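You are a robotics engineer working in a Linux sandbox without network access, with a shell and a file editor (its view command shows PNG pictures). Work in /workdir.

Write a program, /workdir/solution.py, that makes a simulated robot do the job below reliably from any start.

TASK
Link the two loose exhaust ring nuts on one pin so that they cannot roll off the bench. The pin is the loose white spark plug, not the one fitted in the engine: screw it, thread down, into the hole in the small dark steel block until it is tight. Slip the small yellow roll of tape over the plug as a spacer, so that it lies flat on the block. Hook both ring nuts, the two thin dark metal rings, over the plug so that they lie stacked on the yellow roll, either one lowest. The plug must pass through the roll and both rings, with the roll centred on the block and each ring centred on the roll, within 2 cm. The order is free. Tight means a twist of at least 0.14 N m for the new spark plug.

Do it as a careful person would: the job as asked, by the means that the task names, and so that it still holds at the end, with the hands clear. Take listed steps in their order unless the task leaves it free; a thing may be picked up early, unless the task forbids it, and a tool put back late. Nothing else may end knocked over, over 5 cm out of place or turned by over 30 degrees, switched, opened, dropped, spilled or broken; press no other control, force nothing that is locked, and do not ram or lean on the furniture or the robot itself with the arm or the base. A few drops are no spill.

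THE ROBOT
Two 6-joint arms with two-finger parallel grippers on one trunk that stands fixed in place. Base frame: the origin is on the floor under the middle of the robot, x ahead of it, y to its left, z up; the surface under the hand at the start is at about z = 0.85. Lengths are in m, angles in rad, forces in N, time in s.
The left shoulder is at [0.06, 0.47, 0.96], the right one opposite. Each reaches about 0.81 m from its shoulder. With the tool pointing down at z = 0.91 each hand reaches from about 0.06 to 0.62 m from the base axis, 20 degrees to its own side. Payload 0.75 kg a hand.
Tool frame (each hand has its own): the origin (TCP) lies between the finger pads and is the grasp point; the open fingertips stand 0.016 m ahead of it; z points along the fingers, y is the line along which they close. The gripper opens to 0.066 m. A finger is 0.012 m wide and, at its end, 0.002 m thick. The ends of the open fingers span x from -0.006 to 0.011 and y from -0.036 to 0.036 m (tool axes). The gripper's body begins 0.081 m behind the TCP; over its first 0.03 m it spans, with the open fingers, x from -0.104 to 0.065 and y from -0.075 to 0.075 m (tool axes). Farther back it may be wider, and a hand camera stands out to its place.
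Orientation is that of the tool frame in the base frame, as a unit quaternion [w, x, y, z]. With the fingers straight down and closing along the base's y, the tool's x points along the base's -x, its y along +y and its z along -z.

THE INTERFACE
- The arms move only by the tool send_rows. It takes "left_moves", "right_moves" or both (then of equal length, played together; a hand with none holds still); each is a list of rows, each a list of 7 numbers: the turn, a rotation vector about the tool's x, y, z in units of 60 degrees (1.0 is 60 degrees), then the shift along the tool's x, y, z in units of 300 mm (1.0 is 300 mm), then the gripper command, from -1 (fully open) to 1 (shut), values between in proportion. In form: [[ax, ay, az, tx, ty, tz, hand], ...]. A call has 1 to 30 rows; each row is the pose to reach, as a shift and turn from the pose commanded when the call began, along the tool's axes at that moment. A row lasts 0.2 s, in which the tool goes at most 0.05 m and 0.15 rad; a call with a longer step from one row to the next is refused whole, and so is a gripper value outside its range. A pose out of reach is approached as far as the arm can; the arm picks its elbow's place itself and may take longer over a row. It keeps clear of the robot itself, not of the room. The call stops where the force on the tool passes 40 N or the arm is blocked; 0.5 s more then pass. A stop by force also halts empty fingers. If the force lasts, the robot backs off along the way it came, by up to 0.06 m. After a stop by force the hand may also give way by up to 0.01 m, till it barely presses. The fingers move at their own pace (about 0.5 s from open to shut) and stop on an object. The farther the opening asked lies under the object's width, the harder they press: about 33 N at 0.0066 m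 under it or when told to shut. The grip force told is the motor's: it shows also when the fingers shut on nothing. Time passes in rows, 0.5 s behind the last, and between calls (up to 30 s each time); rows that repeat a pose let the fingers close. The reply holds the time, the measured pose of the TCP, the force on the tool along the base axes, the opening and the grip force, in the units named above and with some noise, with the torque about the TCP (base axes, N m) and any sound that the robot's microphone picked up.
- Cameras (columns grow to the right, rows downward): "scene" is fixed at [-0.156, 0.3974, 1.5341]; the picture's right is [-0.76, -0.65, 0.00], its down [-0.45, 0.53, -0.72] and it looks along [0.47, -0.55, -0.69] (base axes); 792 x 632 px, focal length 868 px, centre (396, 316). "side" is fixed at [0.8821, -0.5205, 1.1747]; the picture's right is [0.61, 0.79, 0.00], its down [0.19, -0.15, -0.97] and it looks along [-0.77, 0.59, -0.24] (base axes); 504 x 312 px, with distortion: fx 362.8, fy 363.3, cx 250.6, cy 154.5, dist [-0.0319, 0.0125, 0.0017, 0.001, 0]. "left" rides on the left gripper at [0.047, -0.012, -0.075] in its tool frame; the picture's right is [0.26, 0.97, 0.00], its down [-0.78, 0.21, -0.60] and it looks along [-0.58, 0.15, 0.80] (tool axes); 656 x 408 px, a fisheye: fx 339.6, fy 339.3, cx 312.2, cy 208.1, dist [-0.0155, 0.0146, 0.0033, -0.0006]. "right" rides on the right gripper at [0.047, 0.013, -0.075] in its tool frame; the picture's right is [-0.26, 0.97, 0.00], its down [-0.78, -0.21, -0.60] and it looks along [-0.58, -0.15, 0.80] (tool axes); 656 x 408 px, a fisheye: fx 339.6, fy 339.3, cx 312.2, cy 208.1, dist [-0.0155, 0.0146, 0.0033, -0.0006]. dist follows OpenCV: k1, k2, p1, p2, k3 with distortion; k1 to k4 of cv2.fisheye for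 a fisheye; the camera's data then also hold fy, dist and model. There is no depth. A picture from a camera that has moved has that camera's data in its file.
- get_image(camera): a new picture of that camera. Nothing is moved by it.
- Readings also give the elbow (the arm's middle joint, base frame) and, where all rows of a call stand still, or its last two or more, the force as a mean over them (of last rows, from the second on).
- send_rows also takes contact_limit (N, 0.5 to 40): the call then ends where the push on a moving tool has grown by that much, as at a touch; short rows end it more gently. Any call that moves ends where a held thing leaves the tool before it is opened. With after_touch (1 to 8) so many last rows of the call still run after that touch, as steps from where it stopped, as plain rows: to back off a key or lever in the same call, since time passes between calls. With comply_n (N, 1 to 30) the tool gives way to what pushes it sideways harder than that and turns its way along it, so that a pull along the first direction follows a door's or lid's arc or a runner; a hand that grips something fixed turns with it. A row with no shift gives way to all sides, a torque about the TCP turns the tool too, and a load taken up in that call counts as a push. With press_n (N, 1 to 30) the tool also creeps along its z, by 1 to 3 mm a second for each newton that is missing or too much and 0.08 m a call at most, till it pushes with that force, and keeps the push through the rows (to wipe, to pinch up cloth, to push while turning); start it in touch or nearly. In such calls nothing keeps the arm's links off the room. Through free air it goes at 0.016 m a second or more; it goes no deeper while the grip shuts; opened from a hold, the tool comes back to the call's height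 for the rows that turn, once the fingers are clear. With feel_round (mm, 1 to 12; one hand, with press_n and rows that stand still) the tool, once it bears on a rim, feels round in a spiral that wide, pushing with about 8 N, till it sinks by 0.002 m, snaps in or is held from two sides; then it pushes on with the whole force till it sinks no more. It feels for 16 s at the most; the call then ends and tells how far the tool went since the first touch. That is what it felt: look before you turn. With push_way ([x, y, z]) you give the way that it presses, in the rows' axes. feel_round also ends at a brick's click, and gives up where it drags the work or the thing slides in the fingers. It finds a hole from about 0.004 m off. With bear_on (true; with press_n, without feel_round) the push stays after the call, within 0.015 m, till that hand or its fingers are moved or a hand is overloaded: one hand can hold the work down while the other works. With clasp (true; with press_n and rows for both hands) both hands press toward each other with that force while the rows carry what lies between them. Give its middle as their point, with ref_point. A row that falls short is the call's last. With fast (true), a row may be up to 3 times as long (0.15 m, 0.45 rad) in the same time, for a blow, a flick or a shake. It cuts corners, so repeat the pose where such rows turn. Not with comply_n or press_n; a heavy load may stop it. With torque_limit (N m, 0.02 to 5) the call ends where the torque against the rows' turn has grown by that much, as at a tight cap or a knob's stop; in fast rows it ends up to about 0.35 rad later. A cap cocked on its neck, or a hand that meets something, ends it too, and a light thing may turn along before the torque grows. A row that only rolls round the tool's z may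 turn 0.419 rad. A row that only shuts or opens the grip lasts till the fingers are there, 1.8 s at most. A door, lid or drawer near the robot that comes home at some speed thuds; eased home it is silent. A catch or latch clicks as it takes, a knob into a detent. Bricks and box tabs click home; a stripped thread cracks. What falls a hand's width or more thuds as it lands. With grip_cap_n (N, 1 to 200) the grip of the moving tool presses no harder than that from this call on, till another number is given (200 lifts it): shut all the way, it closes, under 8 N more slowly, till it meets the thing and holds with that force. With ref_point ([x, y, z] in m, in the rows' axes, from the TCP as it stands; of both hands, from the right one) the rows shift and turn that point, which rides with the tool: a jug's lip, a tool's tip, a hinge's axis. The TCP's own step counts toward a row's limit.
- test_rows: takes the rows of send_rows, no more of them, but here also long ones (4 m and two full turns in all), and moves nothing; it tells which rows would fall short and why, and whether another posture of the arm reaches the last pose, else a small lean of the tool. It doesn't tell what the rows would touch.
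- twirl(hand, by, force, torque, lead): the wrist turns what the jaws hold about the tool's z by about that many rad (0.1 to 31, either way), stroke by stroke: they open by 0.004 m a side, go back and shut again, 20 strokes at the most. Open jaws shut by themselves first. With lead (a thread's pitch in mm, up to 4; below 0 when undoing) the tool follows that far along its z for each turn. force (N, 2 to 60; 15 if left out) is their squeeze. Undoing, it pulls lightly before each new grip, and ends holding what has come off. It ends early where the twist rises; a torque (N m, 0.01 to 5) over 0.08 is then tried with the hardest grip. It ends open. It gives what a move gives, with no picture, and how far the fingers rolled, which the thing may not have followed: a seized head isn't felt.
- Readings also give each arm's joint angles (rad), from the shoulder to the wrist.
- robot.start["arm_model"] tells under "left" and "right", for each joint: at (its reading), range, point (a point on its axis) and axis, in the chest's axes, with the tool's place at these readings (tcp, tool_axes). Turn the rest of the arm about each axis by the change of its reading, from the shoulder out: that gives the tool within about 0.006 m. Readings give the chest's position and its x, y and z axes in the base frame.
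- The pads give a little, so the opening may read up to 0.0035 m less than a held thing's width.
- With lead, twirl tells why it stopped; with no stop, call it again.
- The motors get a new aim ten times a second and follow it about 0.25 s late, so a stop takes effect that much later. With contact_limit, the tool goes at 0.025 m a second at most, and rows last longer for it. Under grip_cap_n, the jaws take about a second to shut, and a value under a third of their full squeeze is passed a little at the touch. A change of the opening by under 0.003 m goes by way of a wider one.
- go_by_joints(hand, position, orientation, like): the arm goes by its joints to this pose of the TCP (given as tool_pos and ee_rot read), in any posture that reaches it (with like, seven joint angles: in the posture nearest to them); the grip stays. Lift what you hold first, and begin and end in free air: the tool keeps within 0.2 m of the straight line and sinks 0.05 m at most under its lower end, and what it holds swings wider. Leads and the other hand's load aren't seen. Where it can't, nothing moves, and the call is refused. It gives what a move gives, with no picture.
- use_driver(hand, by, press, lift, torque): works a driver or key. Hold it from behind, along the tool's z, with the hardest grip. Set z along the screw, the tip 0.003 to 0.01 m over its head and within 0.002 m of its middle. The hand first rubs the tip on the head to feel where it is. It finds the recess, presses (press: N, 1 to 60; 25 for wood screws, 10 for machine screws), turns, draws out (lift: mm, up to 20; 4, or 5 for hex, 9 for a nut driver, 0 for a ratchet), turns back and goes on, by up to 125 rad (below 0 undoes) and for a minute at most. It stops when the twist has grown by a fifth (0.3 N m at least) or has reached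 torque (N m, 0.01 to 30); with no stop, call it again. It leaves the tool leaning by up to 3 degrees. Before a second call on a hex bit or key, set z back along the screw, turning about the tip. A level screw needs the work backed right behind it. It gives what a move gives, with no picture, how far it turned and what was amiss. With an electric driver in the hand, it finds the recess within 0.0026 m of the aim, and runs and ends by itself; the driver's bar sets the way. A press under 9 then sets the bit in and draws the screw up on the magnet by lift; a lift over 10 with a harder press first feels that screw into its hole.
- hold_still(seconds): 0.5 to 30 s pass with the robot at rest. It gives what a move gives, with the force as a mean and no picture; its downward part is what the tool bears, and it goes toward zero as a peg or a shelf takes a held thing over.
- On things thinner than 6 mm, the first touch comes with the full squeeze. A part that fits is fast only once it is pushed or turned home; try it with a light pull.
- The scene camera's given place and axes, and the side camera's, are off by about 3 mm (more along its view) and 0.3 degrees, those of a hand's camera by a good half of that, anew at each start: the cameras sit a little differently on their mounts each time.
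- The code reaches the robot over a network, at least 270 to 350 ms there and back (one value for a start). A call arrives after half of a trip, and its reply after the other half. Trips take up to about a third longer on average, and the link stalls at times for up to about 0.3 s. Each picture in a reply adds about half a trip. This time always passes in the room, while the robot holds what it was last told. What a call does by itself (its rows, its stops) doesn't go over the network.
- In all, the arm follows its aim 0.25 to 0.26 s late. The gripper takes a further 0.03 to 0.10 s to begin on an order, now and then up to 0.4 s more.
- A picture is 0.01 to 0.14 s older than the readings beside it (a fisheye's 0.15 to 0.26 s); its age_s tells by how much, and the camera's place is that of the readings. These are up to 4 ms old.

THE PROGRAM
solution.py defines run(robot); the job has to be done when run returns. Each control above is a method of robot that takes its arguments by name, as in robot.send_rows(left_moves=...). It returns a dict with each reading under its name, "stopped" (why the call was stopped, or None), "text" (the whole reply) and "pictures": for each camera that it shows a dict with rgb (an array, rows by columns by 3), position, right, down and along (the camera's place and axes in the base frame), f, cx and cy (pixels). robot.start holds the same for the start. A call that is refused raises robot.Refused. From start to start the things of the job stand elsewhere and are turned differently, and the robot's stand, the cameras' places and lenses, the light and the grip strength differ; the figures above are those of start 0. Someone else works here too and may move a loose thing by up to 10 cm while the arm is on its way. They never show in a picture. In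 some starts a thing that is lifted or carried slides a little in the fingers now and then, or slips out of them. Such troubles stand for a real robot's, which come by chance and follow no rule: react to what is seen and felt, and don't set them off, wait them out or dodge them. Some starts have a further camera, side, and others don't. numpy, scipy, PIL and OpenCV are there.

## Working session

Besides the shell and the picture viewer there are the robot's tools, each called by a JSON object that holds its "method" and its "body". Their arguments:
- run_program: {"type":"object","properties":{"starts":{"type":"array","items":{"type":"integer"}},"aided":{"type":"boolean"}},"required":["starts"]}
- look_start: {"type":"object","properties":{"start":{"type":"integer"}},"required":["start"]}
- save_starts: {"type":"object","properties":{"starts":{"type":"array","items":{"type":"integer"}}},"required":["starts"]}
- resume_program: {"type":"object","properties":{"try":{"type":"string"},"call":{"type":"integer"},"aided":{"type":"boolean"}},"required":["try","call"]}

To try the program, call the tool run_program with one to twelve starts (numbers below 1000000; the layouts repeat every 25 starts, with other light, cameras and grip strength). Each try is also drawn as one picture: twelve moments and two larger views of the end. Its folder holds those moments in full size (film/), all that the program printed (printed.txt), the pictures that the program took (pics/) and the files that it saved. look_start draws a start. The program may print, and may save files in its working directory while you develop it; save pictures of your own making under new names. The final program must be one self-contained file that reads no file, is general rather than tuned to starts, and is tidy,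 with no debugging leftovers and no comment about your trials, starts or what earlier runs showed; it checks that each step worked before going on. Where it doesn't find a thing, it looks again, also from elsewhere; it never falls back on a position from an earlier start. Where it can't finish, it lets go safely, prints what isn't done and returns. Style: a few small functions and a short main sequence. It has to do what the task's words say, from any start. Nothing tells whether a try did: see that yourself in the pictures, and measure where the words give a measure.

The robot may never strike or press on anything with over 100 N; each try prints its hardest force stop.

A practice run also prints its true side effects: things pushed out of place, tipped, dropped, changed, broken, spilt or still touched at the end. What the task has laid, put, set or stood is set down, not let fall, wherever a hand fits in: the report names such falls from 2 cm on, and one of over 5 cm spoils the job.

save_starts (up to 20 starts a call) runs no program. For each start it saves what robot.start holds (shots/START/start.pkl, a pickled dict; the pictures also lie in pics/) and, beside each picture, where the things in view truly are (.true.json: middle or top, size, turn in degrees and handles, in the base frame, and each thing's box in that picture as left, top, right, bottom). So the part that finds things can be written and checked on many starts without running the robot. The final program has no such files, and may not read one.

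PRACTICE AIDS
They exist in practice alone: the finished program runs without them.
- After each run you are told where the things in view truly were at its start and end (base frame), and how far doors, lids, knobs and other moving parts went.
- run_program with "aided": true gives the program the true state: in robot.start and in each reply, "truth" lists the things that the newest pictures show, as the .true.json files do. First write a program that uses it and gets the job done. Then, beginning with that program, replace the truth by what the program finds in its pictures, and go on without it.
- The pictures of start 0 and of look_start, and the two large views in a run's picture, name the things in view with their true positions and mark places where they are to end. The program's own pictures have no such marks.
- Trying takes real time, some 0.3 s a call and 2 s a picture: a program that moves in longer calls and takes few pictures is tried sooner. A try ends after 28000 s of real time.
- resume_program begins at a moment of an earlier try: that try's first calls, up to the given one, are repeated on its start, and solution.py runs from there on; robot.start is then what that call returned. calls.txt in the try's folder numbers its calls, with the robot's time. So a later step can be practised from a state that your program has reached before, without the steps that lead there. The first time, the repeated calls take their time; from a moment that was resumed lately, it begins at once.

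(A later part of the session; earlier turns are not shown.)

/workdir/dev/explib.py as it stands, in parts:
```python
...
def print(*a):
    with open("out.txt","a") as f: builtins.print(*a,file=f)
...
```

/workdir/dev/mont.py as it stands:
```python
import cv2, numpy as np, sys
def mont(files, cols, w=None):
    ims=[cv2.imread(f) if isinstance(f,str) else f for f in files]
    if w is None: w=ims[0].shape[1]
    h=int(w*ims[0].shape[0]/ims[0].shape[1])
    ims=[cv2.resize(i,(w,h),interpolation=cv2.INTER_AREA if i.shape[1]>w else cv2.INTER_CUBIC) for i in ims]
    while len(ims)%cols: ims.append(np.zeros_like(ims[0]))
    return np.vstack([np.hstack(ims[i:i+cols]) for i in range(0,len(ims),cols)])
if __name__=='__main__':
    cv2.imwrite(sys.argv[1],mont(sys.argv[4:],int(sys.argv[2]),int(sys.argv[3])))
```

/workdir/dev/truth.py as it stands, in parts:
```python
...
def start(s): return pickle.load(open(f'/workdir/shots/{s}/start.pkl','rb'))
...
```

View /workdir/dev/end031_z.png

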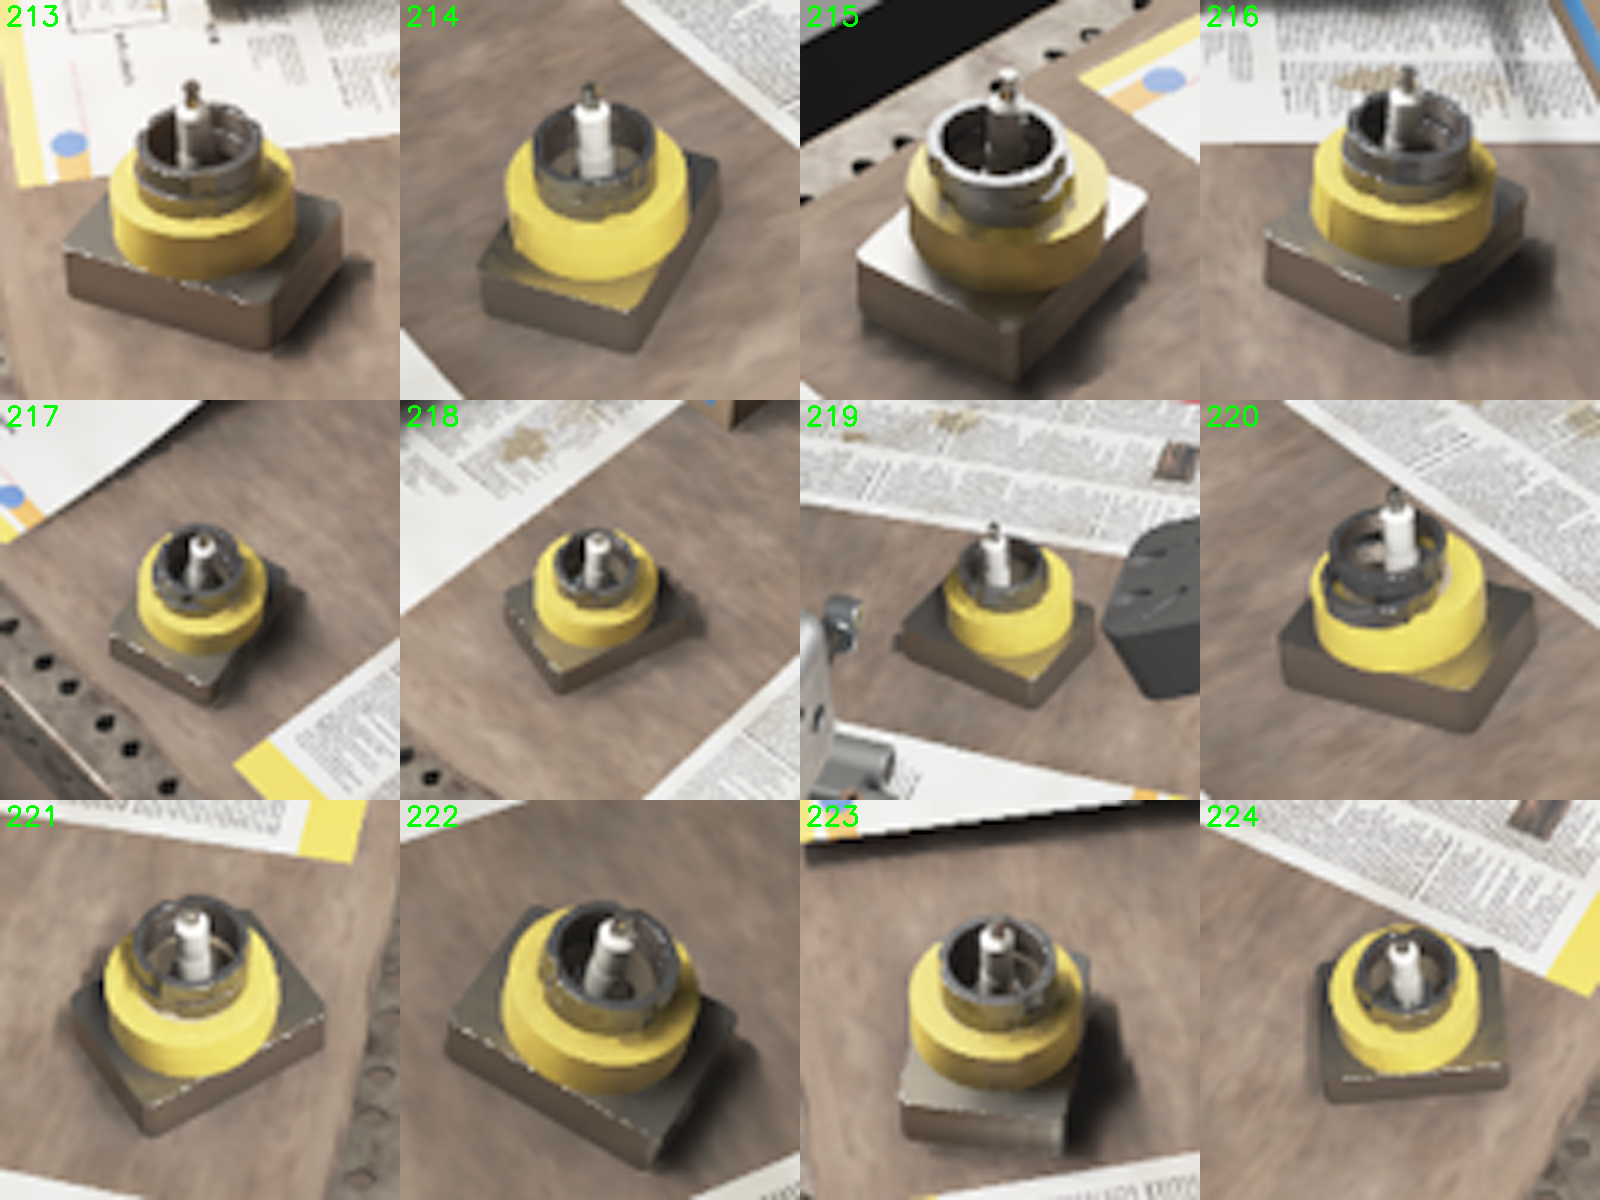

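View /workdir/dev/end031_p.png

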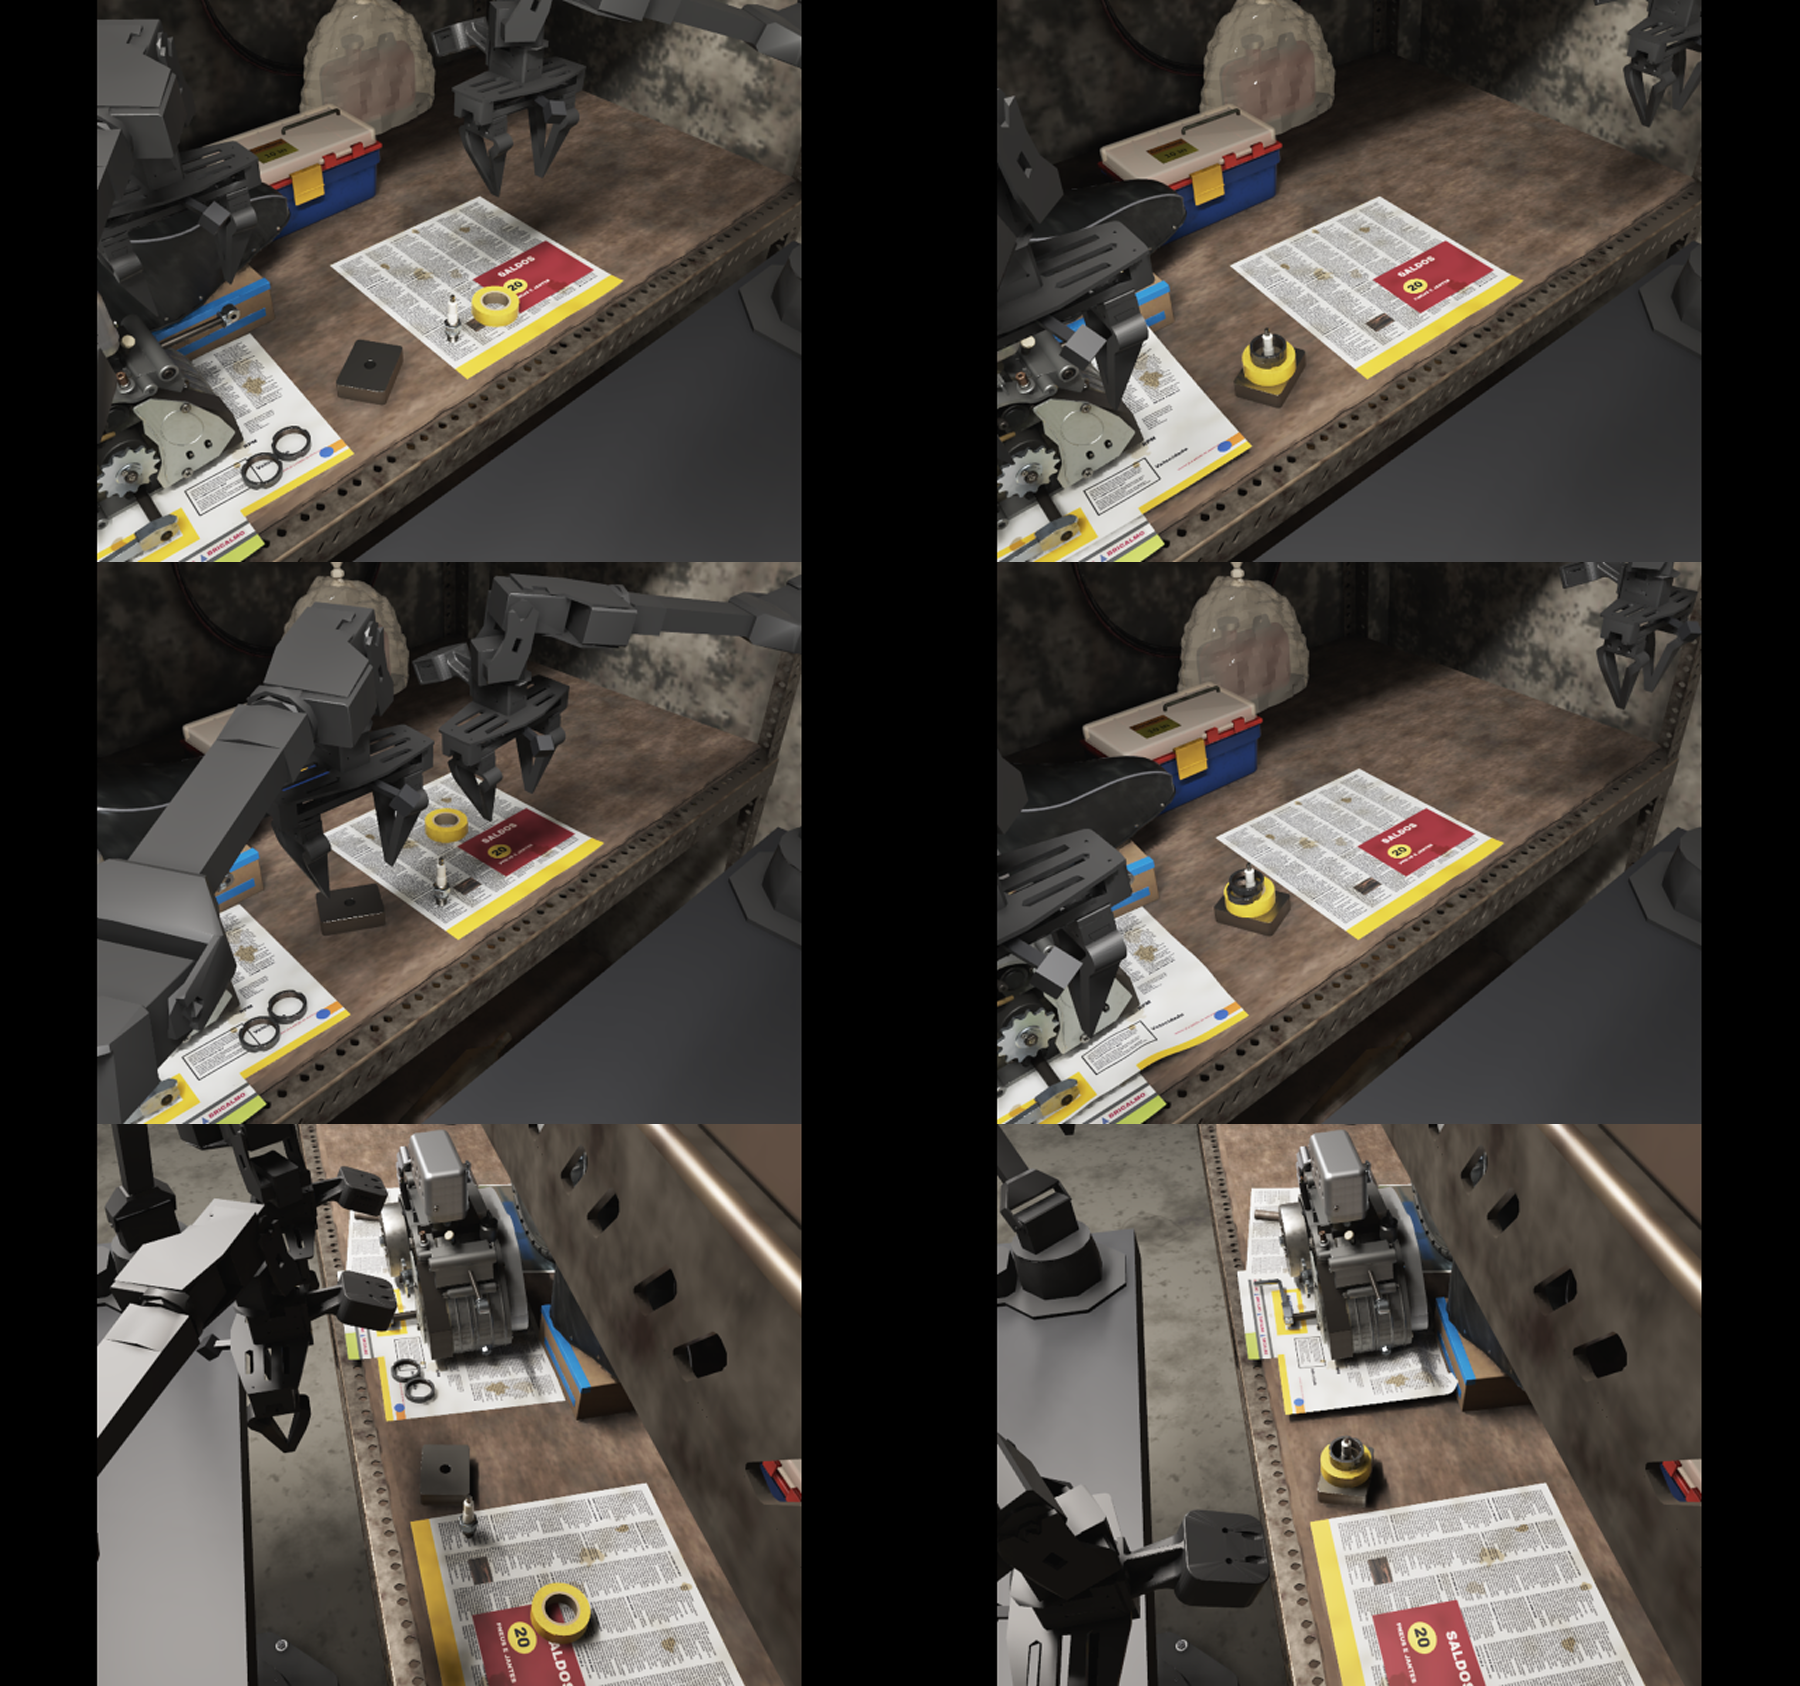

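View /workdir/runs/031_start216/film.png

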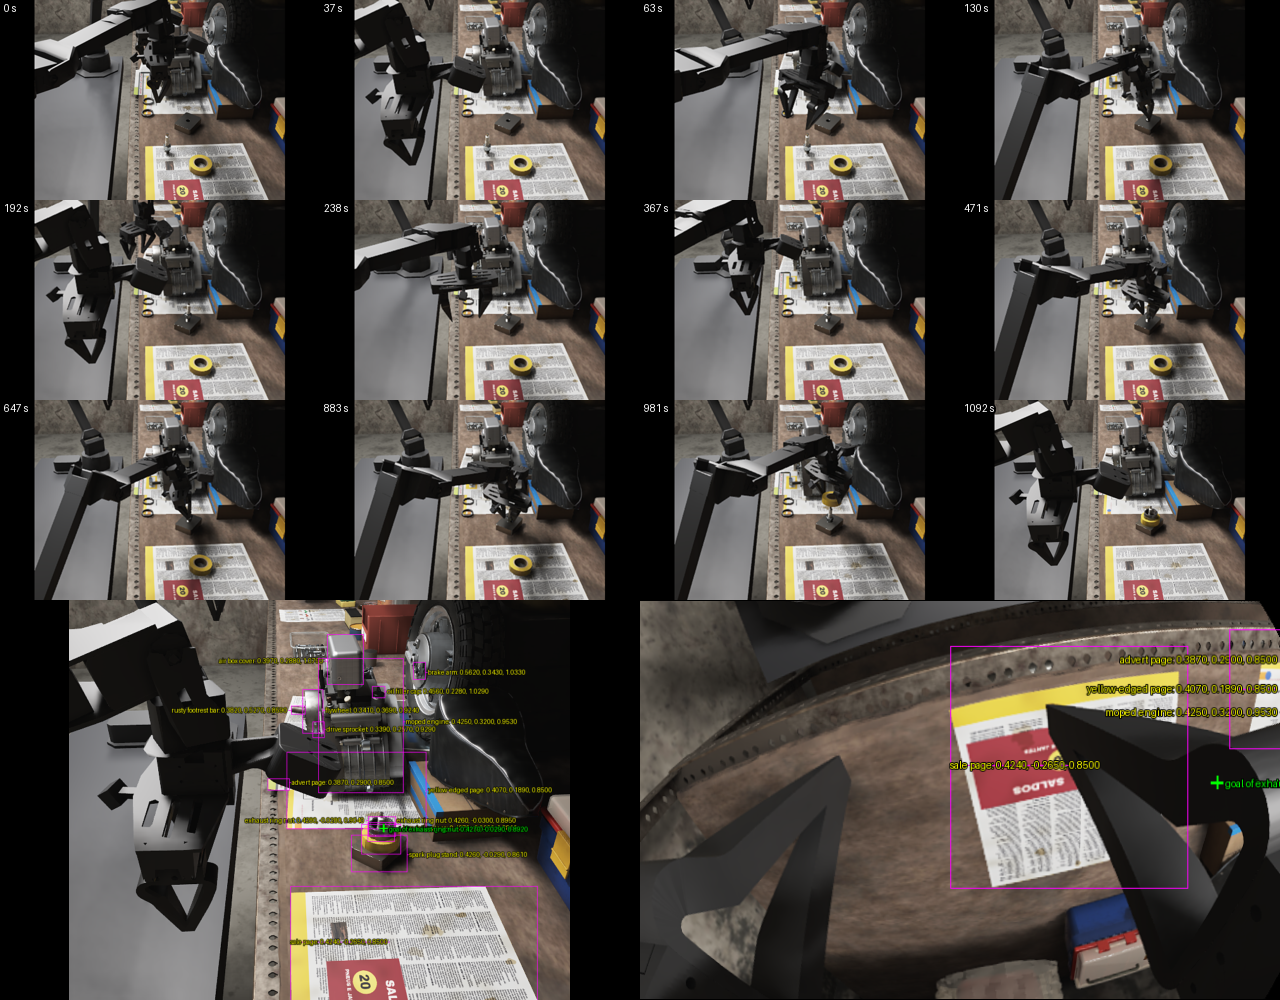

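```bash
cd /workdir && sed -n 72,135p runs/031_start216/calls.txt | paste - - - - ; ls runs/031_start216/pics | grep png | tr '\n' ' '; grep -n "^def \|^class \|    def " solution.py
```

```text
72 136.8 s send_rows	73 138.1 s send_rows	74 139.5 s send_rows	75 141.1 s send_rows
76 144.7 s send_rows	77 145.0 s get_image	78 148.5 s send_rows	79 148.8 s get_image
80 152.8 s send_rows	81 157.6 s send_rows	82 161.0 s send_rows	83 161.3 s get_image
84 164.9 s send_rows	85 165.2 s get_image	86 168.7 s send_rows	87 169.0 s get_image
88 172.6 s send_rows	89 172.9 s get_image	90 176.5 s send_rows	91 176.9 s get_image
92 180.5 s send_rows	93 180.8 s get_image	94 184.4 s send_rows	95 184.7 s get_image
96 188.2 s send_rows	97 188.5 s get_image	98 192.1 s send_rows	99 192.4 s get_image
100 196.0 s send_rows	101 196.2 s get_image	102 199.8 s send_rows	103 200.1 s get_image
104 203.7 s send_rows	105 207.1 s send_rows	106 207.4 s get_image	107 211.0 s send_rows
108 211.3 s get_image	109 214.8 s send_rows	110 215.1 s get_image	111 218.7 s send_rows
112 219.0 s get_image	113 222.5 s send_rows	114 222.8 s get_image	115 226.4 s send_rows
116 226.8 s get_image	117 230.3 s send_rows	118 230.6 s get_image	119 234.2 s send_rows
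120 234.5 s get_image	121 238.1 s send_rows	122 238.3 s get_image	123 241.9 s send_rows
124 242.2 s get_image	125 248.2 s send_rows	126 248.5 s get_image	127 252.1 s send_rows
128 252.4 s get_image	129 256.0 s send_rows	130 256.3 s get_image	131 259.9 s send_rows
132 260.2 s get_image	133 293.8 s send_rows	134 294.1 s get_image	135 297.6 s send_rows
000_left.png 000_right.png 000_scene.png 000_side.png 004_left.png 006_left.png 008_left.png 011_left.png 013_left.png 016_left.png 018_left.png 021_left.png 023_left.png 026_left.png 028_left.png 032_right.png 034_right.png 037_right.png 039_right.png 041_right.png 044_right.png 046_right.png 049_right.png 051_right.png 054_right.png 056_right.png 059_right.png 062_right.png 064_right.png 067_right.png 075_right.png 094_right.png 097_right.png 102_left.png 104_left.png 107_left.png 109_left.png 111_left.png 114_left.png 116_left.png 118_left.png 121_left.png 123_left.png 125_left.png 129_right.png 131_right.png 134_right.png 136_right.png 138_right.png 141_right.png 143_right.png 145_right.png 147_right.png 150_right.png 152_right.png 155_right.png 157_right.png 159_right.png 162_right.png 164_right.png 171_left.png 173_left.png 175_left.png 177_left.png 180_left.png 182_left.png 184_left.png 186_left.png 188_left.png 191_left.png 193_left.png 196_right.png 198_right.png 201_right.png 203_right.png 205_right.png 207_right.png 209_right.png 212_right.png 214_right.png 216_right.png 218_right.png 220_right.png 223_right.png 225_right.png 228_right.png 230_right.png 475_right.png 477_right.png 479_right.png 485_right.png 487_right.png 490_right.png 498_right.png 500_right.png 502_right.png 513_right.png 515_right.png 517_right.png 526_right.png 528_right.png 530_right.png 536_right.png 538_right.png 540_right.png 548_right.png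 550_right.png 62:class Setback(Exception):
68:def turn(vector):
72:def turn_vector(matrix):
76:def unit(v):
80:def apply(matrix, v):
84:def attitude(heading, lean):
89:def lying(heading, pitch):
94:def bearing(direction):
101:class Arm:
104:    def __init__(self, robot, side):
118:    def chain(self, q, error):
132:    def pose(self, q=None):
135:    def nominal(self, q):
138:    def solve(self, R, p, q, error=None):
151:    def reach(self, R, p):
157:    def read(self, reply):
164:    def slack(self, q):
169:    def plan(self, path, opening=None, press=0):
187:    def go(self, free=True, squeeze=200):
209:    def line(self, R, p, step=0.02):
218:    def move(self, R, p, step=0.02):
222:    def miss(self, R, p):
226:    def settle(self, R, p, within=0.001, step=0.02):
234:    def grip(self, opening, squeeze=200):
239:    def look(self):
242:    def camera(self, q, error):
249:def camera_frame(picture):
254:class Shot:
257:    def __init__(self, arm, picture):
272:    def blank(self, points):
277:    def place(self):
280:    def pixels(self, points):
288:    def sample(self, image, points):
292:def pick(image, uv):
298:def bench_grid(low, high, step, z):
305:def bench_marks(shot):
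320:def common_marks(a, b):
331:def calibrate(arms, shots):
341:    def misfit(x):
364:def arcs(radius, height, pieces, start=0, end=360):
370:def edges(corners, pieces):
376:def flanks(radius, low, high, pieces=1):
381:class Shape:
384:    def __init__(self, outline, plain=(), light=(), dark=(), axis=UP, foot=0 * UP):
408:def match(shape, shots, R, p, reach):
435:def fit(shape, shots, R, p, shift, tilt=(0, 0, 0), axes=np.eye(3), about=0.0):
449:def search(shape, shots, places, levels, pitches=()):
466:def surface_points(shot, shots):
475:    def mean(image):
478:    def patches(view, depth):
494:def large_pieces(cells, count):
499:def height_map(clouds):
511:def open_places(heights, seen):
520:class Thing:
524:    def __init__(self, name, shape, sure, radius, height, hold=None, width=None, opening=None, deeper=0):
529:    def askew(self):
534:class Job:
537:    def __init__(self, robot):
549:    def known(self, but=None):
552:    def top(self):
556:    def follow_plug(self):
562:    def places_off(self, things, margin=None):
569:    def places_round(self, thing, reach, others=()):
574:    def clearing(self):
579:    def map_room(self, heights):
591:def hand_points(arm, opening):
603:def risk(job, arm, R, p, opening, work=None, near=None):
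626:def rate(job, arm, work, stations, opening, leans=LEANS, headings=None):
634:def safest(choices, doing):
642:def sweeps(R, costs, extras):
649:def grip_place(R, thing, foot):
655:def taking_stations(R, thing, foot):
662:def placing_stations(R, job, arm, thing):
671:def viewing_station(R, job, arm):
676:def rate_taking(job, arm, thing, foot, *attitudes):
680:def rate_placing(job, arm, thing, lean):
684:def takings(job, arm, thing):
694:def grips(job, thing):
701:def righting_grips(job, thing, pose=None):
706:    def stations(R):
716:def laying_grips(job, thing):
726:def turning_sweeps(job):
736:def travel(job, arm, R, p, opening=None):
757:def fly(job, arm, R, p):
765:def park(job, arm):
770:def take_turn(job, arm):
776:def survey(job, shift):
787:def spot(thing, shots, *searches):
796:def spot_block(job, shots):
809:def spot_plug(job, shots):
818:def spot_hoop(job, thing, shots):
829:def spot_things(job, shots):
840:def take_stock(job, attempt):
853:def confirm(job, thing, shots):
866:def see_stack(job, arm):
881:def glance(arm):
892:def check_hold(arm, shot):
904:def upright(arm, R, foot):
911:def foot_of(arm):
916:def pick_up(job, thing, options=grips):
940:def placing_axes(job, arm, lean):
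945:def press_down(arm, R, foot, press, wobble=0):
960:def let_go(arm, opening):
969:def put_back(job, arm):
982:def clear_hands(job):
999:def stand_up(job):
1012:def insert_plug(job):
1035:def swing(job, arm, R, span, pull=0 * UP):
1046:def pivot(before, after):
1053:def stroke(job, arm, path, stepwise):
1067:def usual_twist(job, arm):
1073:def turn_until_tight(job, arm, R, span):
1099:def screw_plug(job):
1120:def slip_over(job, thing):
1135:def stack(job, thing):
1151:def next_ring(job):
1159:def work(job):
1172:def report(job):
1179:def run(robot):
```

```bash
cd /workdir && sed -n 60,260p solution.py
```

```text
class Setback(Exception):
    """A step did not go as planned and has to be begun anew."""


# ---------------------------------------------------------------- geometry

def turn(vector):
    return Rotation.from_rotvec(vector).as_matrix()


def turn_vector(matrix):
    return Rotation.from_matrix(matrix).as_rotvec()


def unit(v):
    return v / np.linalg.norm(v, axis=-1, keepdims=True)


def apply(matrix, v):
    return (matrix @ v[..., None])[..., 0]


def attitude(heading, lean):
    """Tool axes for fingers that point down, leaning toward the heading (degrees)."""
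    return Rotation.from_euler("ZY", np.stack(np.broadcast_arrays(heading, 180 - lean), -1), degrees=True).as_matrix()


def lying(heading, pitch):
    """Axes of a thing whose x points toward the heading and rises by the pitch (degrees)."""
    return Rotation.from_euler("ZY", [heading, -pitch], degrees=True).as_matrix()


def bearing(direction):
    """The heading and the pitch of a direction (degrees)."""
    return np.degrees([np.arctan2(direction[1], direction[0]), np.arcsin(unit(direction)[2])])


# ---------------------------------------------------------------- arm

class Arm:
    """One arm, moved by where it truly is: its readings corrected by self.error."""

    def __init__(self, robot, side):
        self.robot, self.side, self.sign = robot, side, 1 if side == "left" else -1
        model = robot.start["arm_model"][side]
        chest = np.array(robot.start["chest position"])
        self.at, self.range, axes, points = (np.array(model[k])[JOINTS] for k in ("at", "range", "axis", "point"))
        self.axes, self.points, self.tcp = unit(axes), points + chest, model["tcp"] + chest
        self.tool = turn(turn_vector(np.transpose(model["tool_axes"])))
        self.shoulder = self.points[1]
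        self.error = np.zeros(len(ERROR_SIZE))
        self.read(robot.start)
        self.command, self.bias, self.opening, self.rows, self.held = self.q.copy(), np.zeros(6), JAW, [], None
        axes, place = camera_frame(robot.start["pictures"][side])
        self.mount = self.tool.T @ axes, self.tool.T @ (place - self.tcp)

    def chain(self, q, error):
        """Tool axes, TCP and Jacobian at joint readings q (one set or many)."""
        R = turn(error[9:12])
        t = self.shoulder - R @ self.shoulder + error[6:9]
        axes, points = [], []
        for k in range(6):
            axes.append(R @ self.axes[k])
            points.append(R @ self.points[k] + t)
            R = R @ turn(np.multiply.outer(q[..., k] + error[k] - self.at[k], self.axes[k]))
            t = points[k] - R @ self.points[k]
        p = R @ self.tcp + t
        columns = [np.concatenate(np.broadcast_arrays(a, np.cross(a, p - c)), -1) for a, c in zip(axes, points)]
        return R @ self.tool, p, np.stack(columns, -1)

    def pose(self, q=None):
        return self.chain(self.q if q is None else q, self.error)[:2]

    def nominal(self, q):
        return self.chain(q, 0 * self.error)[:2]

    def solve(self, R, p, q, error=None):
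        """Joint readings near q that bring the tool to R, p (one pose or many)."""
        q = np.zeros(np.shape(p)[:-1] + (6,)) + q
        for _ in range(40):
            R1, p1, J = self.chain(q, self.error if error is None else error)
            miss = np.concatenate([turn_vector(R @ R1.swapaxes(-1, -2)), p - p1], -1)
            if abs(miss).max() < 1e-5:
                break
            Jt = J.swapaxes(-1, -2)
            step = np.linalg.solve(Jt @ J + 1e-5 * np.eye(6), Jt @ miss[..., None])[..., 0]
            q = q + step / np.maximum(1, abs(step).max(-1, keepdims=True) / 0.4)
        return q

    def reach(self, R, p):
        """Joint readings for R, p in the arm's usual posture, with the wrist rolled by less than half a turn."""
        q = self.solve(R, p, self.at)
        q[..., 5] = (q[..., 5] + np.pi) % (2 * np.pi) - np.pi
        return q

    def read(self, reply):
        self.reply, self.gap = reply, reply[self.side + "_finger_gap"]
        q = np.array(reply[self.side + "_joint angles"])[JOINTS]
        _, p, J = self.chain(q, 0 * self.error)
        J = J[3:]
        self.q = q + J.T @ np.linalg.solve(J @ J.T + 0.02 * np.eye(3), reply[self.side + "_tool_pos"] - p)

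    def slack(self, q):
        """For each joint at q: its sag, how far friction lets it trail, how far it yields to a newton from below."""
        reach = -self.chain(q, self.error)[2][5]
        return SAG_PER_REACH * reach, FRICTION + FRICTION_PER_REACH * abs(reach), reach / STIFFNESS

    def plan(self, path, opening=None, press=0):
        """Add rows through joint positions. Commands lead each joint by its slack, and by a push downward."""
        if not (self.rows or press):
            self.aim, self.way = self.q, np.zeros(6)
        self.opening = self.opening if opening is None else opening
        for target in path:
            going = abs(target - self.aim) > 1e-3
            self.way = np.where(going, np.sign(target - self.aim), self.way)
            self.aim = np.where(going, target, self.aim)
            sag, friction, give = self.slack(target)
            lead = np.where(self.way == 0, np.sign(press * give), self.way) * friction + press * give - sag + self.bias
            end = np.clip(target + lead, *(self.range + [0.02, -0.02]).T)
            ends = np.array([self.rows[-1][0] if self.rows else self.command, end])
            R, p = self.nominal(ends)
            longest_turn = 0.4 if np.allclose(ends[0, :5], ends[1, :5], atol=1e-6) else 0.135
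            steps = max(np.linalg.norm(p[1] - p[0]) / 0.04, np.linalg.norm(turn_vector(R[0].T @ R[1])) / longest_turn)
            self.rows += [(command, self.opening) for command in np.linspace(*ends, int(steps) + 2)[1:]]

    def go(self, free=True, squeeze=200):
        """Send the planned rows. Moves in free air show what else the joints are off by."""
        rows, self.rows = self.rows, []
        for k in range(0, len(rows), 30):
            commands, openings = map(np.array, zip(*rows[k:k + 30]))
            R0, p0 = self.nominal(self.command)
            R, p = self.nominal(commands)
            moves = np.c_[turn_vector(R0.T @ R) / np.radians(60), (p - p0) @ R0 / 0.3, 1 - 2 * openings / JAW]
            self.read(self.robot.send_rows(**{self.side + "_moves": moves.tolist()}, grip_cap_n=squeeze))
            fault = self.reply["stopped"] or abs(commands[-1] - self.q).max() > 0.15 and "the arm has not followed"
            self.command = self.q.copy() if fault else commands[-1]
            if self.held and self.gap < self.held_gap - 0.004:
                name, self.held_gap, self.held = self.held.name, self.gap, self.held if self.gap > 0.005 else None
                raise Setback(f"the {name} has slipped {'in' if self.held else 'out of'} the fingers")
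            if fault:
                raise Setback(fault)
        if free:
            sag, friction, _ = self.slack(self.q)
            offset = self.command - self.q + sag
            at_rest = np.clip(self.bias, offset - friction, offset + friction)
            self.bias = np.where(self.way != 0, offset - self.way * friction, at_rest)

    def line(self, R, p, step=0.02):
        """Joint positions along the straight way to R, p from the end of the planned rows, with a rest at its end."""
        q = self.aim if self.rows else self.q
        R0, p0 = self.pose(q)
        w = turn_vector(R @ R0.T)
        share = np.linspace(0, 1, int(max(np.linalg.norm(p - p0) / step, np.linalg.norm(w) / 0.1)) + 2)[1:, None]
        path = self.solve(turn(w * share) @ R0, p0 + (p - p0) * share, q)
        return [*path, path[-1]]

    def move(self, R, p, step=0.02):
        self.plan(self.line(R, p, step))
        self.go()

    def miss(self, R, p):
        axes, place = self.pose()
        return max(np.linalg.norm((place - p) * [1, 1, 0.6]), np.linalg.norm(turn_vector(axes @ R.T)) / 12)

    def settle(self, R, p, within=0.001, step=0.02):
        """Move to R, p and correct what friction leaves, unless the hand already bears on something."""
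        for tried in range(6):
            if self.miss(R, p) > within and (not tried or self.reply[self.side + "_wrist_force"][2] < 18):
                self.move(R, p, step)
        if self.miss(R, p) > within + 0.003:
            raise Setback("the hand is held up")

    def grip(self, opening, squeeze=200):
        self.plan([self.q])
        self.plan([self.q], opening)
        self.go(False, squeeze)

    def look(self):
        return Shot(self, self.robot.get_image(camera=self.side)["pictures"][self.side])

    def camera(self, q, error):
        R, p, _ = self.chain(q, error)
        return R @ turn(error[12:15]) @ self.mount[0], p + R @ (self.mount[1] + error[15:18])


# ---------------------------------------------------------------- pictures

def camera_frame(picture):
    axes = np.column_stack([picture["right"], picture["down"], picture["along"]])
    return turn(turn_vector(axes)), np.array(picture["position"], float)


class Shot:
    """A picture from a hand's fisheye camera, with the place it was taken from."""

    def __init__(self, arm, picture):
        self.arm, self.rgb = arm, picture["rgb"]
        self.focal = np.float32([picture["f"], picture["fy"]])
        self.centre = np.float32([picture["cx"], picture["cy"]])
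```

```bash
cd /workdir && sed -n 945,1120p solution.py; sed -n 1157,1194p solution.py; sed -n 135,200p runs/031_start216/calls.txt | paste - - - - 
```

```text
def press_down(arm, R, foot, press, wobble=0):
    """Press the held thing onto foot, circling wider and wider up to wobble; tells how far above foot it stays."""
    R, p = upright(arm, R, foot - 0.002 * UP)
    path = arm.line(R, p, 0.003)
    arm.plan(path[:-1])
    if wobble:
        angles = np.arange(1, 25) * np.pi / 4
        radii = wobble * np.minimum(1, angles / (4 * np.pi))
        circles = np.c_[radii * np.cos(angles), radii * np.sin(angles), 0 * angles]
        arm.plan(arm.solve(R, p + circles, path[-1]), press=press)
    arm.plan(path[-1:] * 2, press=press)
    arm.go(free=False)
    return foot_of(arm)[2] - foot[2]


def let_go(arm, opening):
    """Ease the grip, so that the pads don't flick the thing, open the fingers and draw them back."""
    R, p = arm.pose()
    arm.held = None
    arm.grip(0, squeeze=1.5)
    arm.grip(opening, squeeze=1.5)
    arm.move(R, p - 0.06 * R[:, 2])


def put_back(job, arm):
    """Lower the held thing to its origin step by step till it bears, as it may hang lower than it seems."""
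    thing, (R, foot) = arm.held, arm.origin
    travel(job, arm, *upright(arm, R, foot + 0.05 * UP))
    glance(arm)
    arm.settle(*upright(arm, R, foot + 0.045 * UP), 0.002)
    for height in np.arange(0.04, -0.012, -0.005):
        if press_down(arm, R, foot + height * UP, 4) > 0.001:
            break
    thing.R, thing.p = upright(arm, R, foot)[0] @ arm.held_R, foot
    let_go(arm, thing.opening)


def clear_hands(job):
    """Bring both hands away from the work, empty."""
    for arm in job.arms:
        arm.rows = []
        R, p = arm.pose()
        if p[2] < BENCH + 0.1:
            if not arm.held:
                arm.grip(np.clip(arm.gap + 0.015, 0.04, JAW))
            arm.move(R, np.r_[p[:2], BENCH + 0.11], 0.015)
        if arm.held:
            put_back(job, arm)
    for arm in sorted(job.arms, key=lambda arm: arm.pose()[1][2]):
        park(job, arm)


# ---------------------------------------------------------------- the plug

def stand_up(job):
    """Stand the fallen plug on a clear place. Where it lies awkwardly for that, it is first laid down there."""
    plug, fallen = job.plug, job.fallen
    if min(grip[0] for grip in righting_grips(job, fallen)) > 12:
        arm, R = pick_up(job, fallen, laying_grips)
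        arm.origin = R, job.clearing()
        put_back(job, arm)
    arm, R = pick_up(job, fallen, righting_grips)
    arm.held_R, arm.held_p = arm.held_R @ TOPPLED, arm.held_p + arm.held_R @ LYING_PLUG.foot
    arm.held, arm.origin, fallen.p = plug, (R, job.clearing()), None
    put_back(job, arm)


def insert_plug(job):
    """Stand the plug in the block's hole, where it sinks a little lower than on the block's face."""
    arm, lean = pick_up(job, job.plug)
    for _ in range(3):
        R = placing_axes(job, arm, lean)
        travel(job, arm, R, placing_stations(R, job, arm, job.plug)[0])
        if confirm(job, job.block, [glance(arm)]):
            break
    else:
        raise Setback("the block keeps moving")
    beside = job.top() + 0.018 * unit((foot_of(arm) - job.top()) * [1, 1, 0])
    arm.settle(*upright(arm, R, beside + 0.005 * UP), 0.002)
    for _ in range(2):
        arm.held_p -= press_down(arm, R, beside, 7) * arm.pose()[0][2]
    arm.move(*upright(arm, R, beside + 0.005 * UP))
    arm.settle(*upright(arm, R, job.top() + 0.003 * UP), 0.0007)
    if not any(press_down(arm, R, job.top(), 7, wobble) < -0.0009 for wobble in (0, 0.003, 0.005)):
        raise Setback("the plug has not found the hole")
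    job.inserted, job.plug.p = True, np.r_[foot_of(arm)[:2], MOUTH]
    job.follow_plug()
    let_go(arm, job.plug.opening)


def swing(job, arm, R, span, pull=0 * UP):
    """Joint positions, 15 degrees apart, that turn the tool from the axes R clockwise about the plug.
    A leaning tool, which tends to drag the block, also pulls it."""
    angles = np.linspace(0, span, round(span / np.radians(15)) + 1)
    axes = turn(-np.outer(angles, UP)) @ R
    places = grip_place(axes, job.plug, job.plug.p) + np.outer(angles / span, pull)
    first = arm.reach(R, places[0])
    clockwise = -np.sign(arm.chain(first, arm.error)[2][2]) * np.eye(6)[5]
    return first + np.outer(angles, clockwise) if R[2, 2] < -0.999 else arm.solve(axes, places, first)


def pivot(before, after):
    """The upright axis about which the fingertips have turned between two poses of the tool."""
    start, end = (p[:2] + 0.012 * R[:2, 2] for R, p in (before, after))
    spin = turn(turn_vector(after[0] @ before[0].T) * UP)[:2, :2]
    return np.linalg.solve(np.eye(2) - spin, end - spin @ start)


def stroke(job, arm, path, stepwise):
    """Turn the gripped plug along the path, pressing so that the block stays; tells the twist at each stop."""
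    path = path + arm.q - path[0]
    arm.plan(path[:1])
    arm.plan(path[:1], press=PRESS)
    for steps in np.array_split(path[1:], len(path) - 1 if stepwise else 1):
        if abs(arm.gap - job.plug.width) > 0.003:
            raise Setback("the fingers have missed the plug's flats")
        arm.plan(steps, press=PRESS)
        arm.go(free=False)
        axis = arm.pose()[0][:, 2]
        yield arm.reply[arm.side + "_wrist_torque"] @ axis / axis[2]


def usual_twist(job, arm):
    """The twist that is read while the plug runs free: with the arm as it stands now, or else in any pose."""
    near = [twist for q, twist in job.free_twists if np.linalg.norm(q - arm.q) < 0.13]
    return np.median(near if len(near) > 1 else [twist for _, twist in job.free_twists])


def turn_until_tight(job, arm, R, span):
    """Stroke after stroke, the last ones in steps, till the twist has twice been TIGHT above its usual."""
    plug, high = job.plug, 0
    for _ in range(round(14 * 2 * np.pi / span)):
        arm.settle(R, grip_place(R, plug, plug.p), 0.002)
        arm.grip(0)
        gripped, homeward = arm.pose(), 2 * (job.block.p - plug.p).clip(-0.006, 0.006) * [1, 1, 0]
        stepwise = high > 0 or plug.p[2] < SEAT + 1.7 * PITCH
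        for twist in stroke(job, arm, swing(job, arm, R, span, homeward), stepwise):
            if twist > usual_twist(job, arm) + TIGHT:
                high += 1
            else:
                high = max(0, high - 0.25)
                job.free_twists.append((arm.q, twist))
            if high > 1:
                return
        plug.p[:2] += 0.5 * (pivot(gripped, arm.pose()) - plug.p[:2])
        plug.p[2] = max(SEAT, plug.p[2] - PITCH * span / (2 * np.pi))
        path = swing(job, arm, R, span)
        arm.plan([arm.q])
        arm.plan([arm.q], 0.034)
        arm.plan([*path[-2::-1], path[0]])
        arm.go()
    raise Setback("the plug does not get tight")


def screw_plug(job):
    plug = job.plug
    arm = safest(turning_sweeps(job), "turn the plug")[0]
    take_turn(job, arm)
    see_stack(job, arm)
    first, last = safest(((cost, *ends) for cost, own, *ends in turning_sweeps(job) if own is arm), "turn the plug")
    travel(job, arm, first, grip_place(first, plug, plug.p + 0.055 * UP), plug.opening)
    arm.settle(first, grip_place(first, plug, plug.p), step=0.015)
    turn_until_tight(job, arm, first, np.linalg.norm(turn_vector(first @ last.T)))
    job.tight = True
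    job.follow_plug()
    let_go(arm, plug.opening)
    seat = fit(plug.shape, see_stack(job, arm), plug.R, plug.p, (0.002, 0.002, 0.002))[1]
    if seat[2] > SEAT + 0.004:
        job.tight = False
        raise Setback("the plug is not down on its seat")
    plug.p[2] = SEAT


# ---------------------------------------------------------------- the stack

def slip_over(job, thing):
# ---------------------------------------------------------------- the job

def work(job):
    if job.fallen.p is not None:
        stand_up(job)
    if not job.inserted:
        insert_plug(job)
    if not job.tight:
        screw_plug(job)
    if job.tape not in job.stack:
        stack(job, job.tape)
    while len(job.stack) < 4:
        stack(job, next_ring(job))


def report(job):
    steps = {"the plug is not tight in the block": job.tight, "the tape is not on the block": job.tape in job.stack,
             "the rings are not both on the tape": len(job.stack) == 4}
    missing = [step for step, done in steps.items() if not done]
    print("Not done: " + "; ".join(missing) if missing else "Done.")


def run(robot):
    job, troubles = Job(robot), (Setback, robot.Refused, ValueError)
    for attempt in range(ATTEMPTS):
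        try:
            if attempt:
                clear_hands(job)
            take_stock(job, attempt)
            work(job)
            break
        except troubles as trouble:
            print("Setback:", trouble)
    try:
        clear_hands(job)
    except troubles as trouble:
        print("The hands may not be clear:", trouble)
    report(job)
135 297.6 s send_rows	136 297.9 s get_image	137 302.5 s send_rows	138 303.9 s send_rows
139 305.3 s send_rows	140 309.9 s send_rows	141 313.4 s send_rows	142 313.6 s get_image
143 317.2 s send_rows	144 317.5 s get_image	145 321.1 s send_rows	146 321.4 s get_image
147 325.0 s send_rows	148 325.2 s get_image	149 328.9 s send_rows	150 329.2 s get_image
151 332.7 s send_rows	152 333.0 s get_image	153 336.6 s send_rows	154 336.9 s get_image
155 340.4 s send_rows	156 340.7 s get_image	157 344.3 s send_rows	158 344.6 s get_image
159 348.2 s send_rows	160 348.5 s get_image	161 352.1 s send_rows	162 352.4 s get_image
163 356.0 s send_rows	164 359.4 s send_rows	165 359.7 s get_image	166 363.3 s send_rows
167 363.6 s get_image	168 367.1 s send_rows	169 367.4 s get_image	170 371.0 s send_rows
171 371.3 s get_image	172 374.9 s send_rows	173 375.2 s get_image	174 378.8 s send_rows
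175 379.1 s get_image	176 382.6 s send_rows	177 382.9 s get_image	178 386.5 s send_rows
179 386.8 s get_image	180 390.4 s send_rows	181 390.7 s get_image	182 394.3 s send_rows
183 394.6 s get_image	184 400.6 s send_rows	185 400.9 s get_image	186 404.5 s send_rows
187 404.8 s get_image	188 408.4 s send_rows	189 408.7 s get_image	190 412.3 s send_rows
191 412.6 s get_image	192 446.1 s send_rows	193 446.4 s get_image	194 450.0 s send_rows
195 450.3 s get_image	196 454.3 s send_rows	197 456.1 s send_rows	198 457.5 s send_rows
199 460.3 s send_rows	200 463.7 s send_rows		
```

```bash
cd /workdir && P=runs/031_start216/pics; python3 dev/mont.py dev/s216.png 3 656 $P/075_right.png $P/094_right.png $P/097_right.png $P/162_right.png $P/164_right.png runs/031_start216/film/03_130s.png; cat $P/094_right.json; echo; cat $P/097_right.json
```

```text
{"position": [0.2839, -0.0254, 1.0541], "right": [-0.6002, 0.7907, 0.1206], "down": [0.5165, 0.2681, 0.8133], "along": [0.6107, 0.5505, -0.5693], "f": 339.6, "cx": 312.2, "cy": 208.1, "fy": 339.3, "dist": [-0.0155, 0.0146, 0.0033, -0.0006], "model": "fisheye", "age_s": 0.179}
{"position": [0.3473, -0.145, 1.0542], "right": [-0.9873, -0.1131, 0.1115], "down": [0.0339, 0.5355, 0.8439], "along": [-0.1551, 0.8369, -0.5248], "f": 339.6, "cx": 312.2, "cy": 208.1, "fy": 339.3, "dist": [-0.0155, 0.0146, 0.0033, -0.0006], "model": "fisheye", "age_s": 0.171}
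```

View /workdir/dev/s216.png

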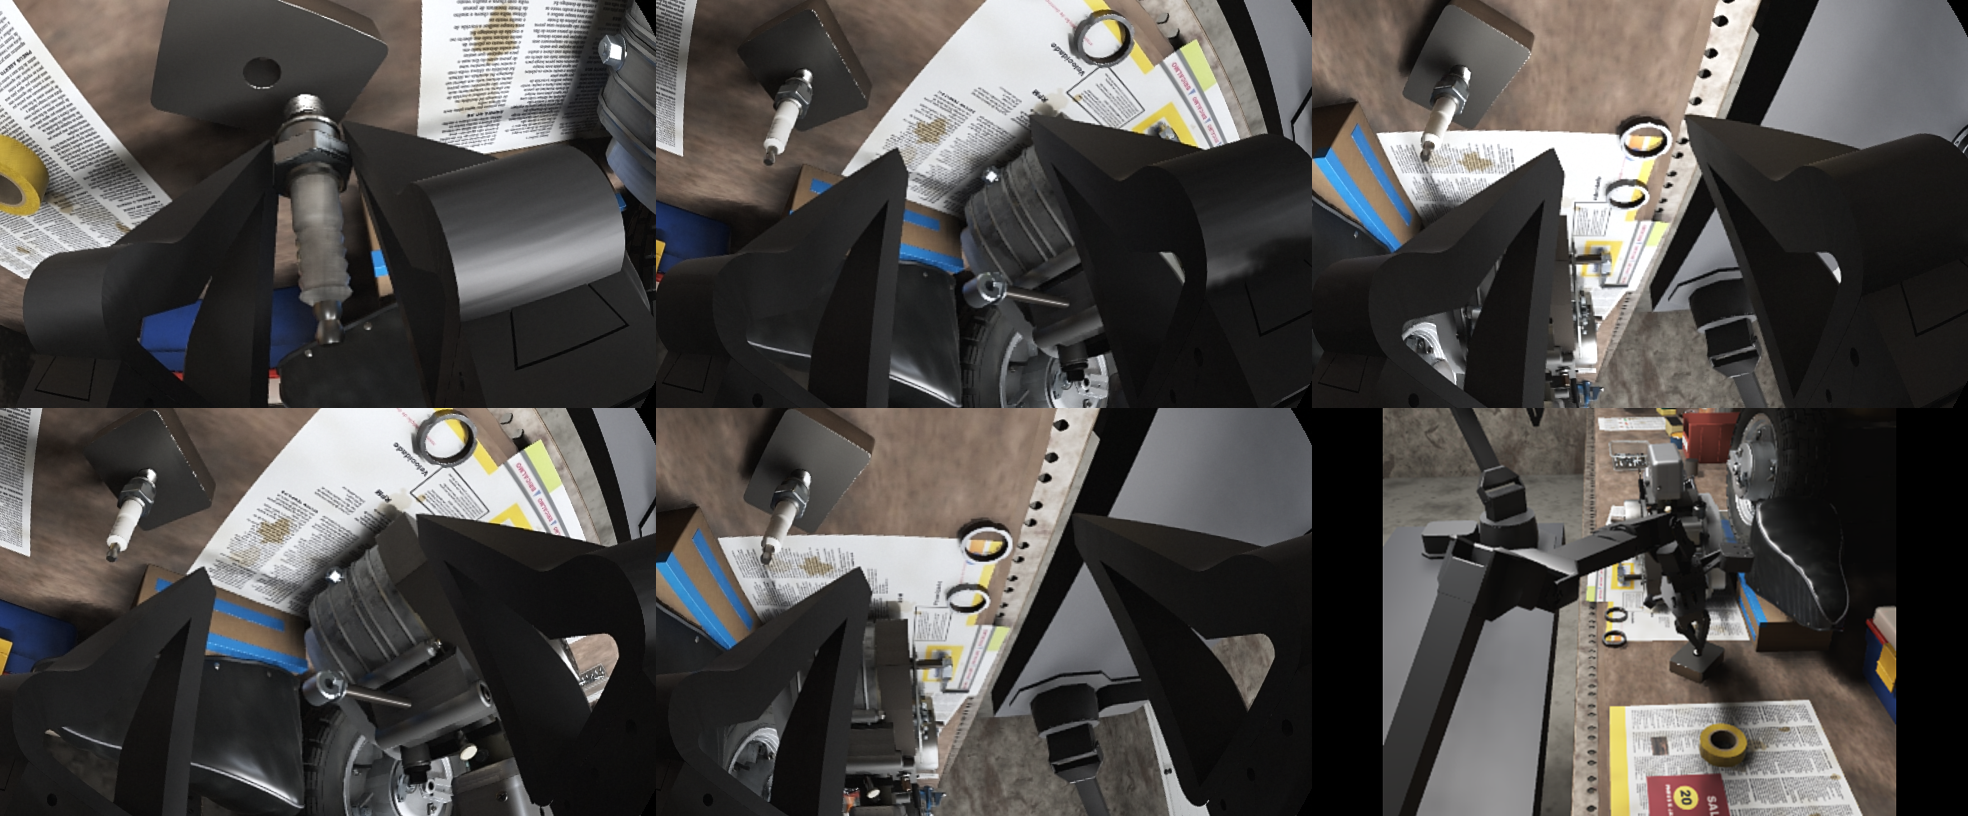

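```bash
cd /workdir && cmp solution.py dev/final_v27.py && cat > solution.py <<'E'
def run(robot):
    print(robot.start["text"])
    print(robot.start["arm_model"]["right"]["range"] if "arm_model" in robot.start else "")
    for camera in ("scene", "right", "side"):
        try:
            robot.get_image(camera=camera)
        except robot.Refused as why:
            print(why)
E
sed -n 736,775p dev/final_v27.py
```

```text
def travel(job, arm, R, p, opening=None):
    """Go to R, p by the joints, bowing up and toward the robot for more room; back again if something is in the way."""
    share = np.linspace(0, 1, 13)[:, None]
    direct = arm.q + (arm.reach(R, p) - arm.q) * share
    axes, places = arm.pose(direct)
    ways = [risk(job, arm, axes, places + np.sin(np.pi * share) * bow, arm.gap, near=direct) for bow in BOWS]
    best = np.argmin([costs.clip(0, 100).sum() + 30 * np.linalg.norm(bow) for (_, costs), bow in zip(ways, BOWS)])
    path = ways[best][0]
    arm.plan([*path[1:], path[-1]], opening)
    try:
        arm.go()
    except Setback:
        if arm.reply["stopped"]:
            arm.plan(path[max(0, np.linalg.norm(path - arm.q, axis=1).argmin() - 1)::-1])
            arm.go()
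        raise



# ---------------------------------------------------------------- looking

def fly(job, arm, R, p):
    """Go to a pose high above the bench: straight, as long as there is no map to go by."""
    if job.room is None:
        arm.move(R, p, 0.035)
    else:
        travel(job, arm, R, p, JAW)


def park(job, arm):
    if np.linalg.norm(arm.pose()[1] - PARK[arm.side]) > 0.04:
        fly(job, arm, attitude(0, 0), PARK[arm.side])


def take_turn(job, arm):
    for other in job.arms:
        if other is not arm:
            park(job, other)
```

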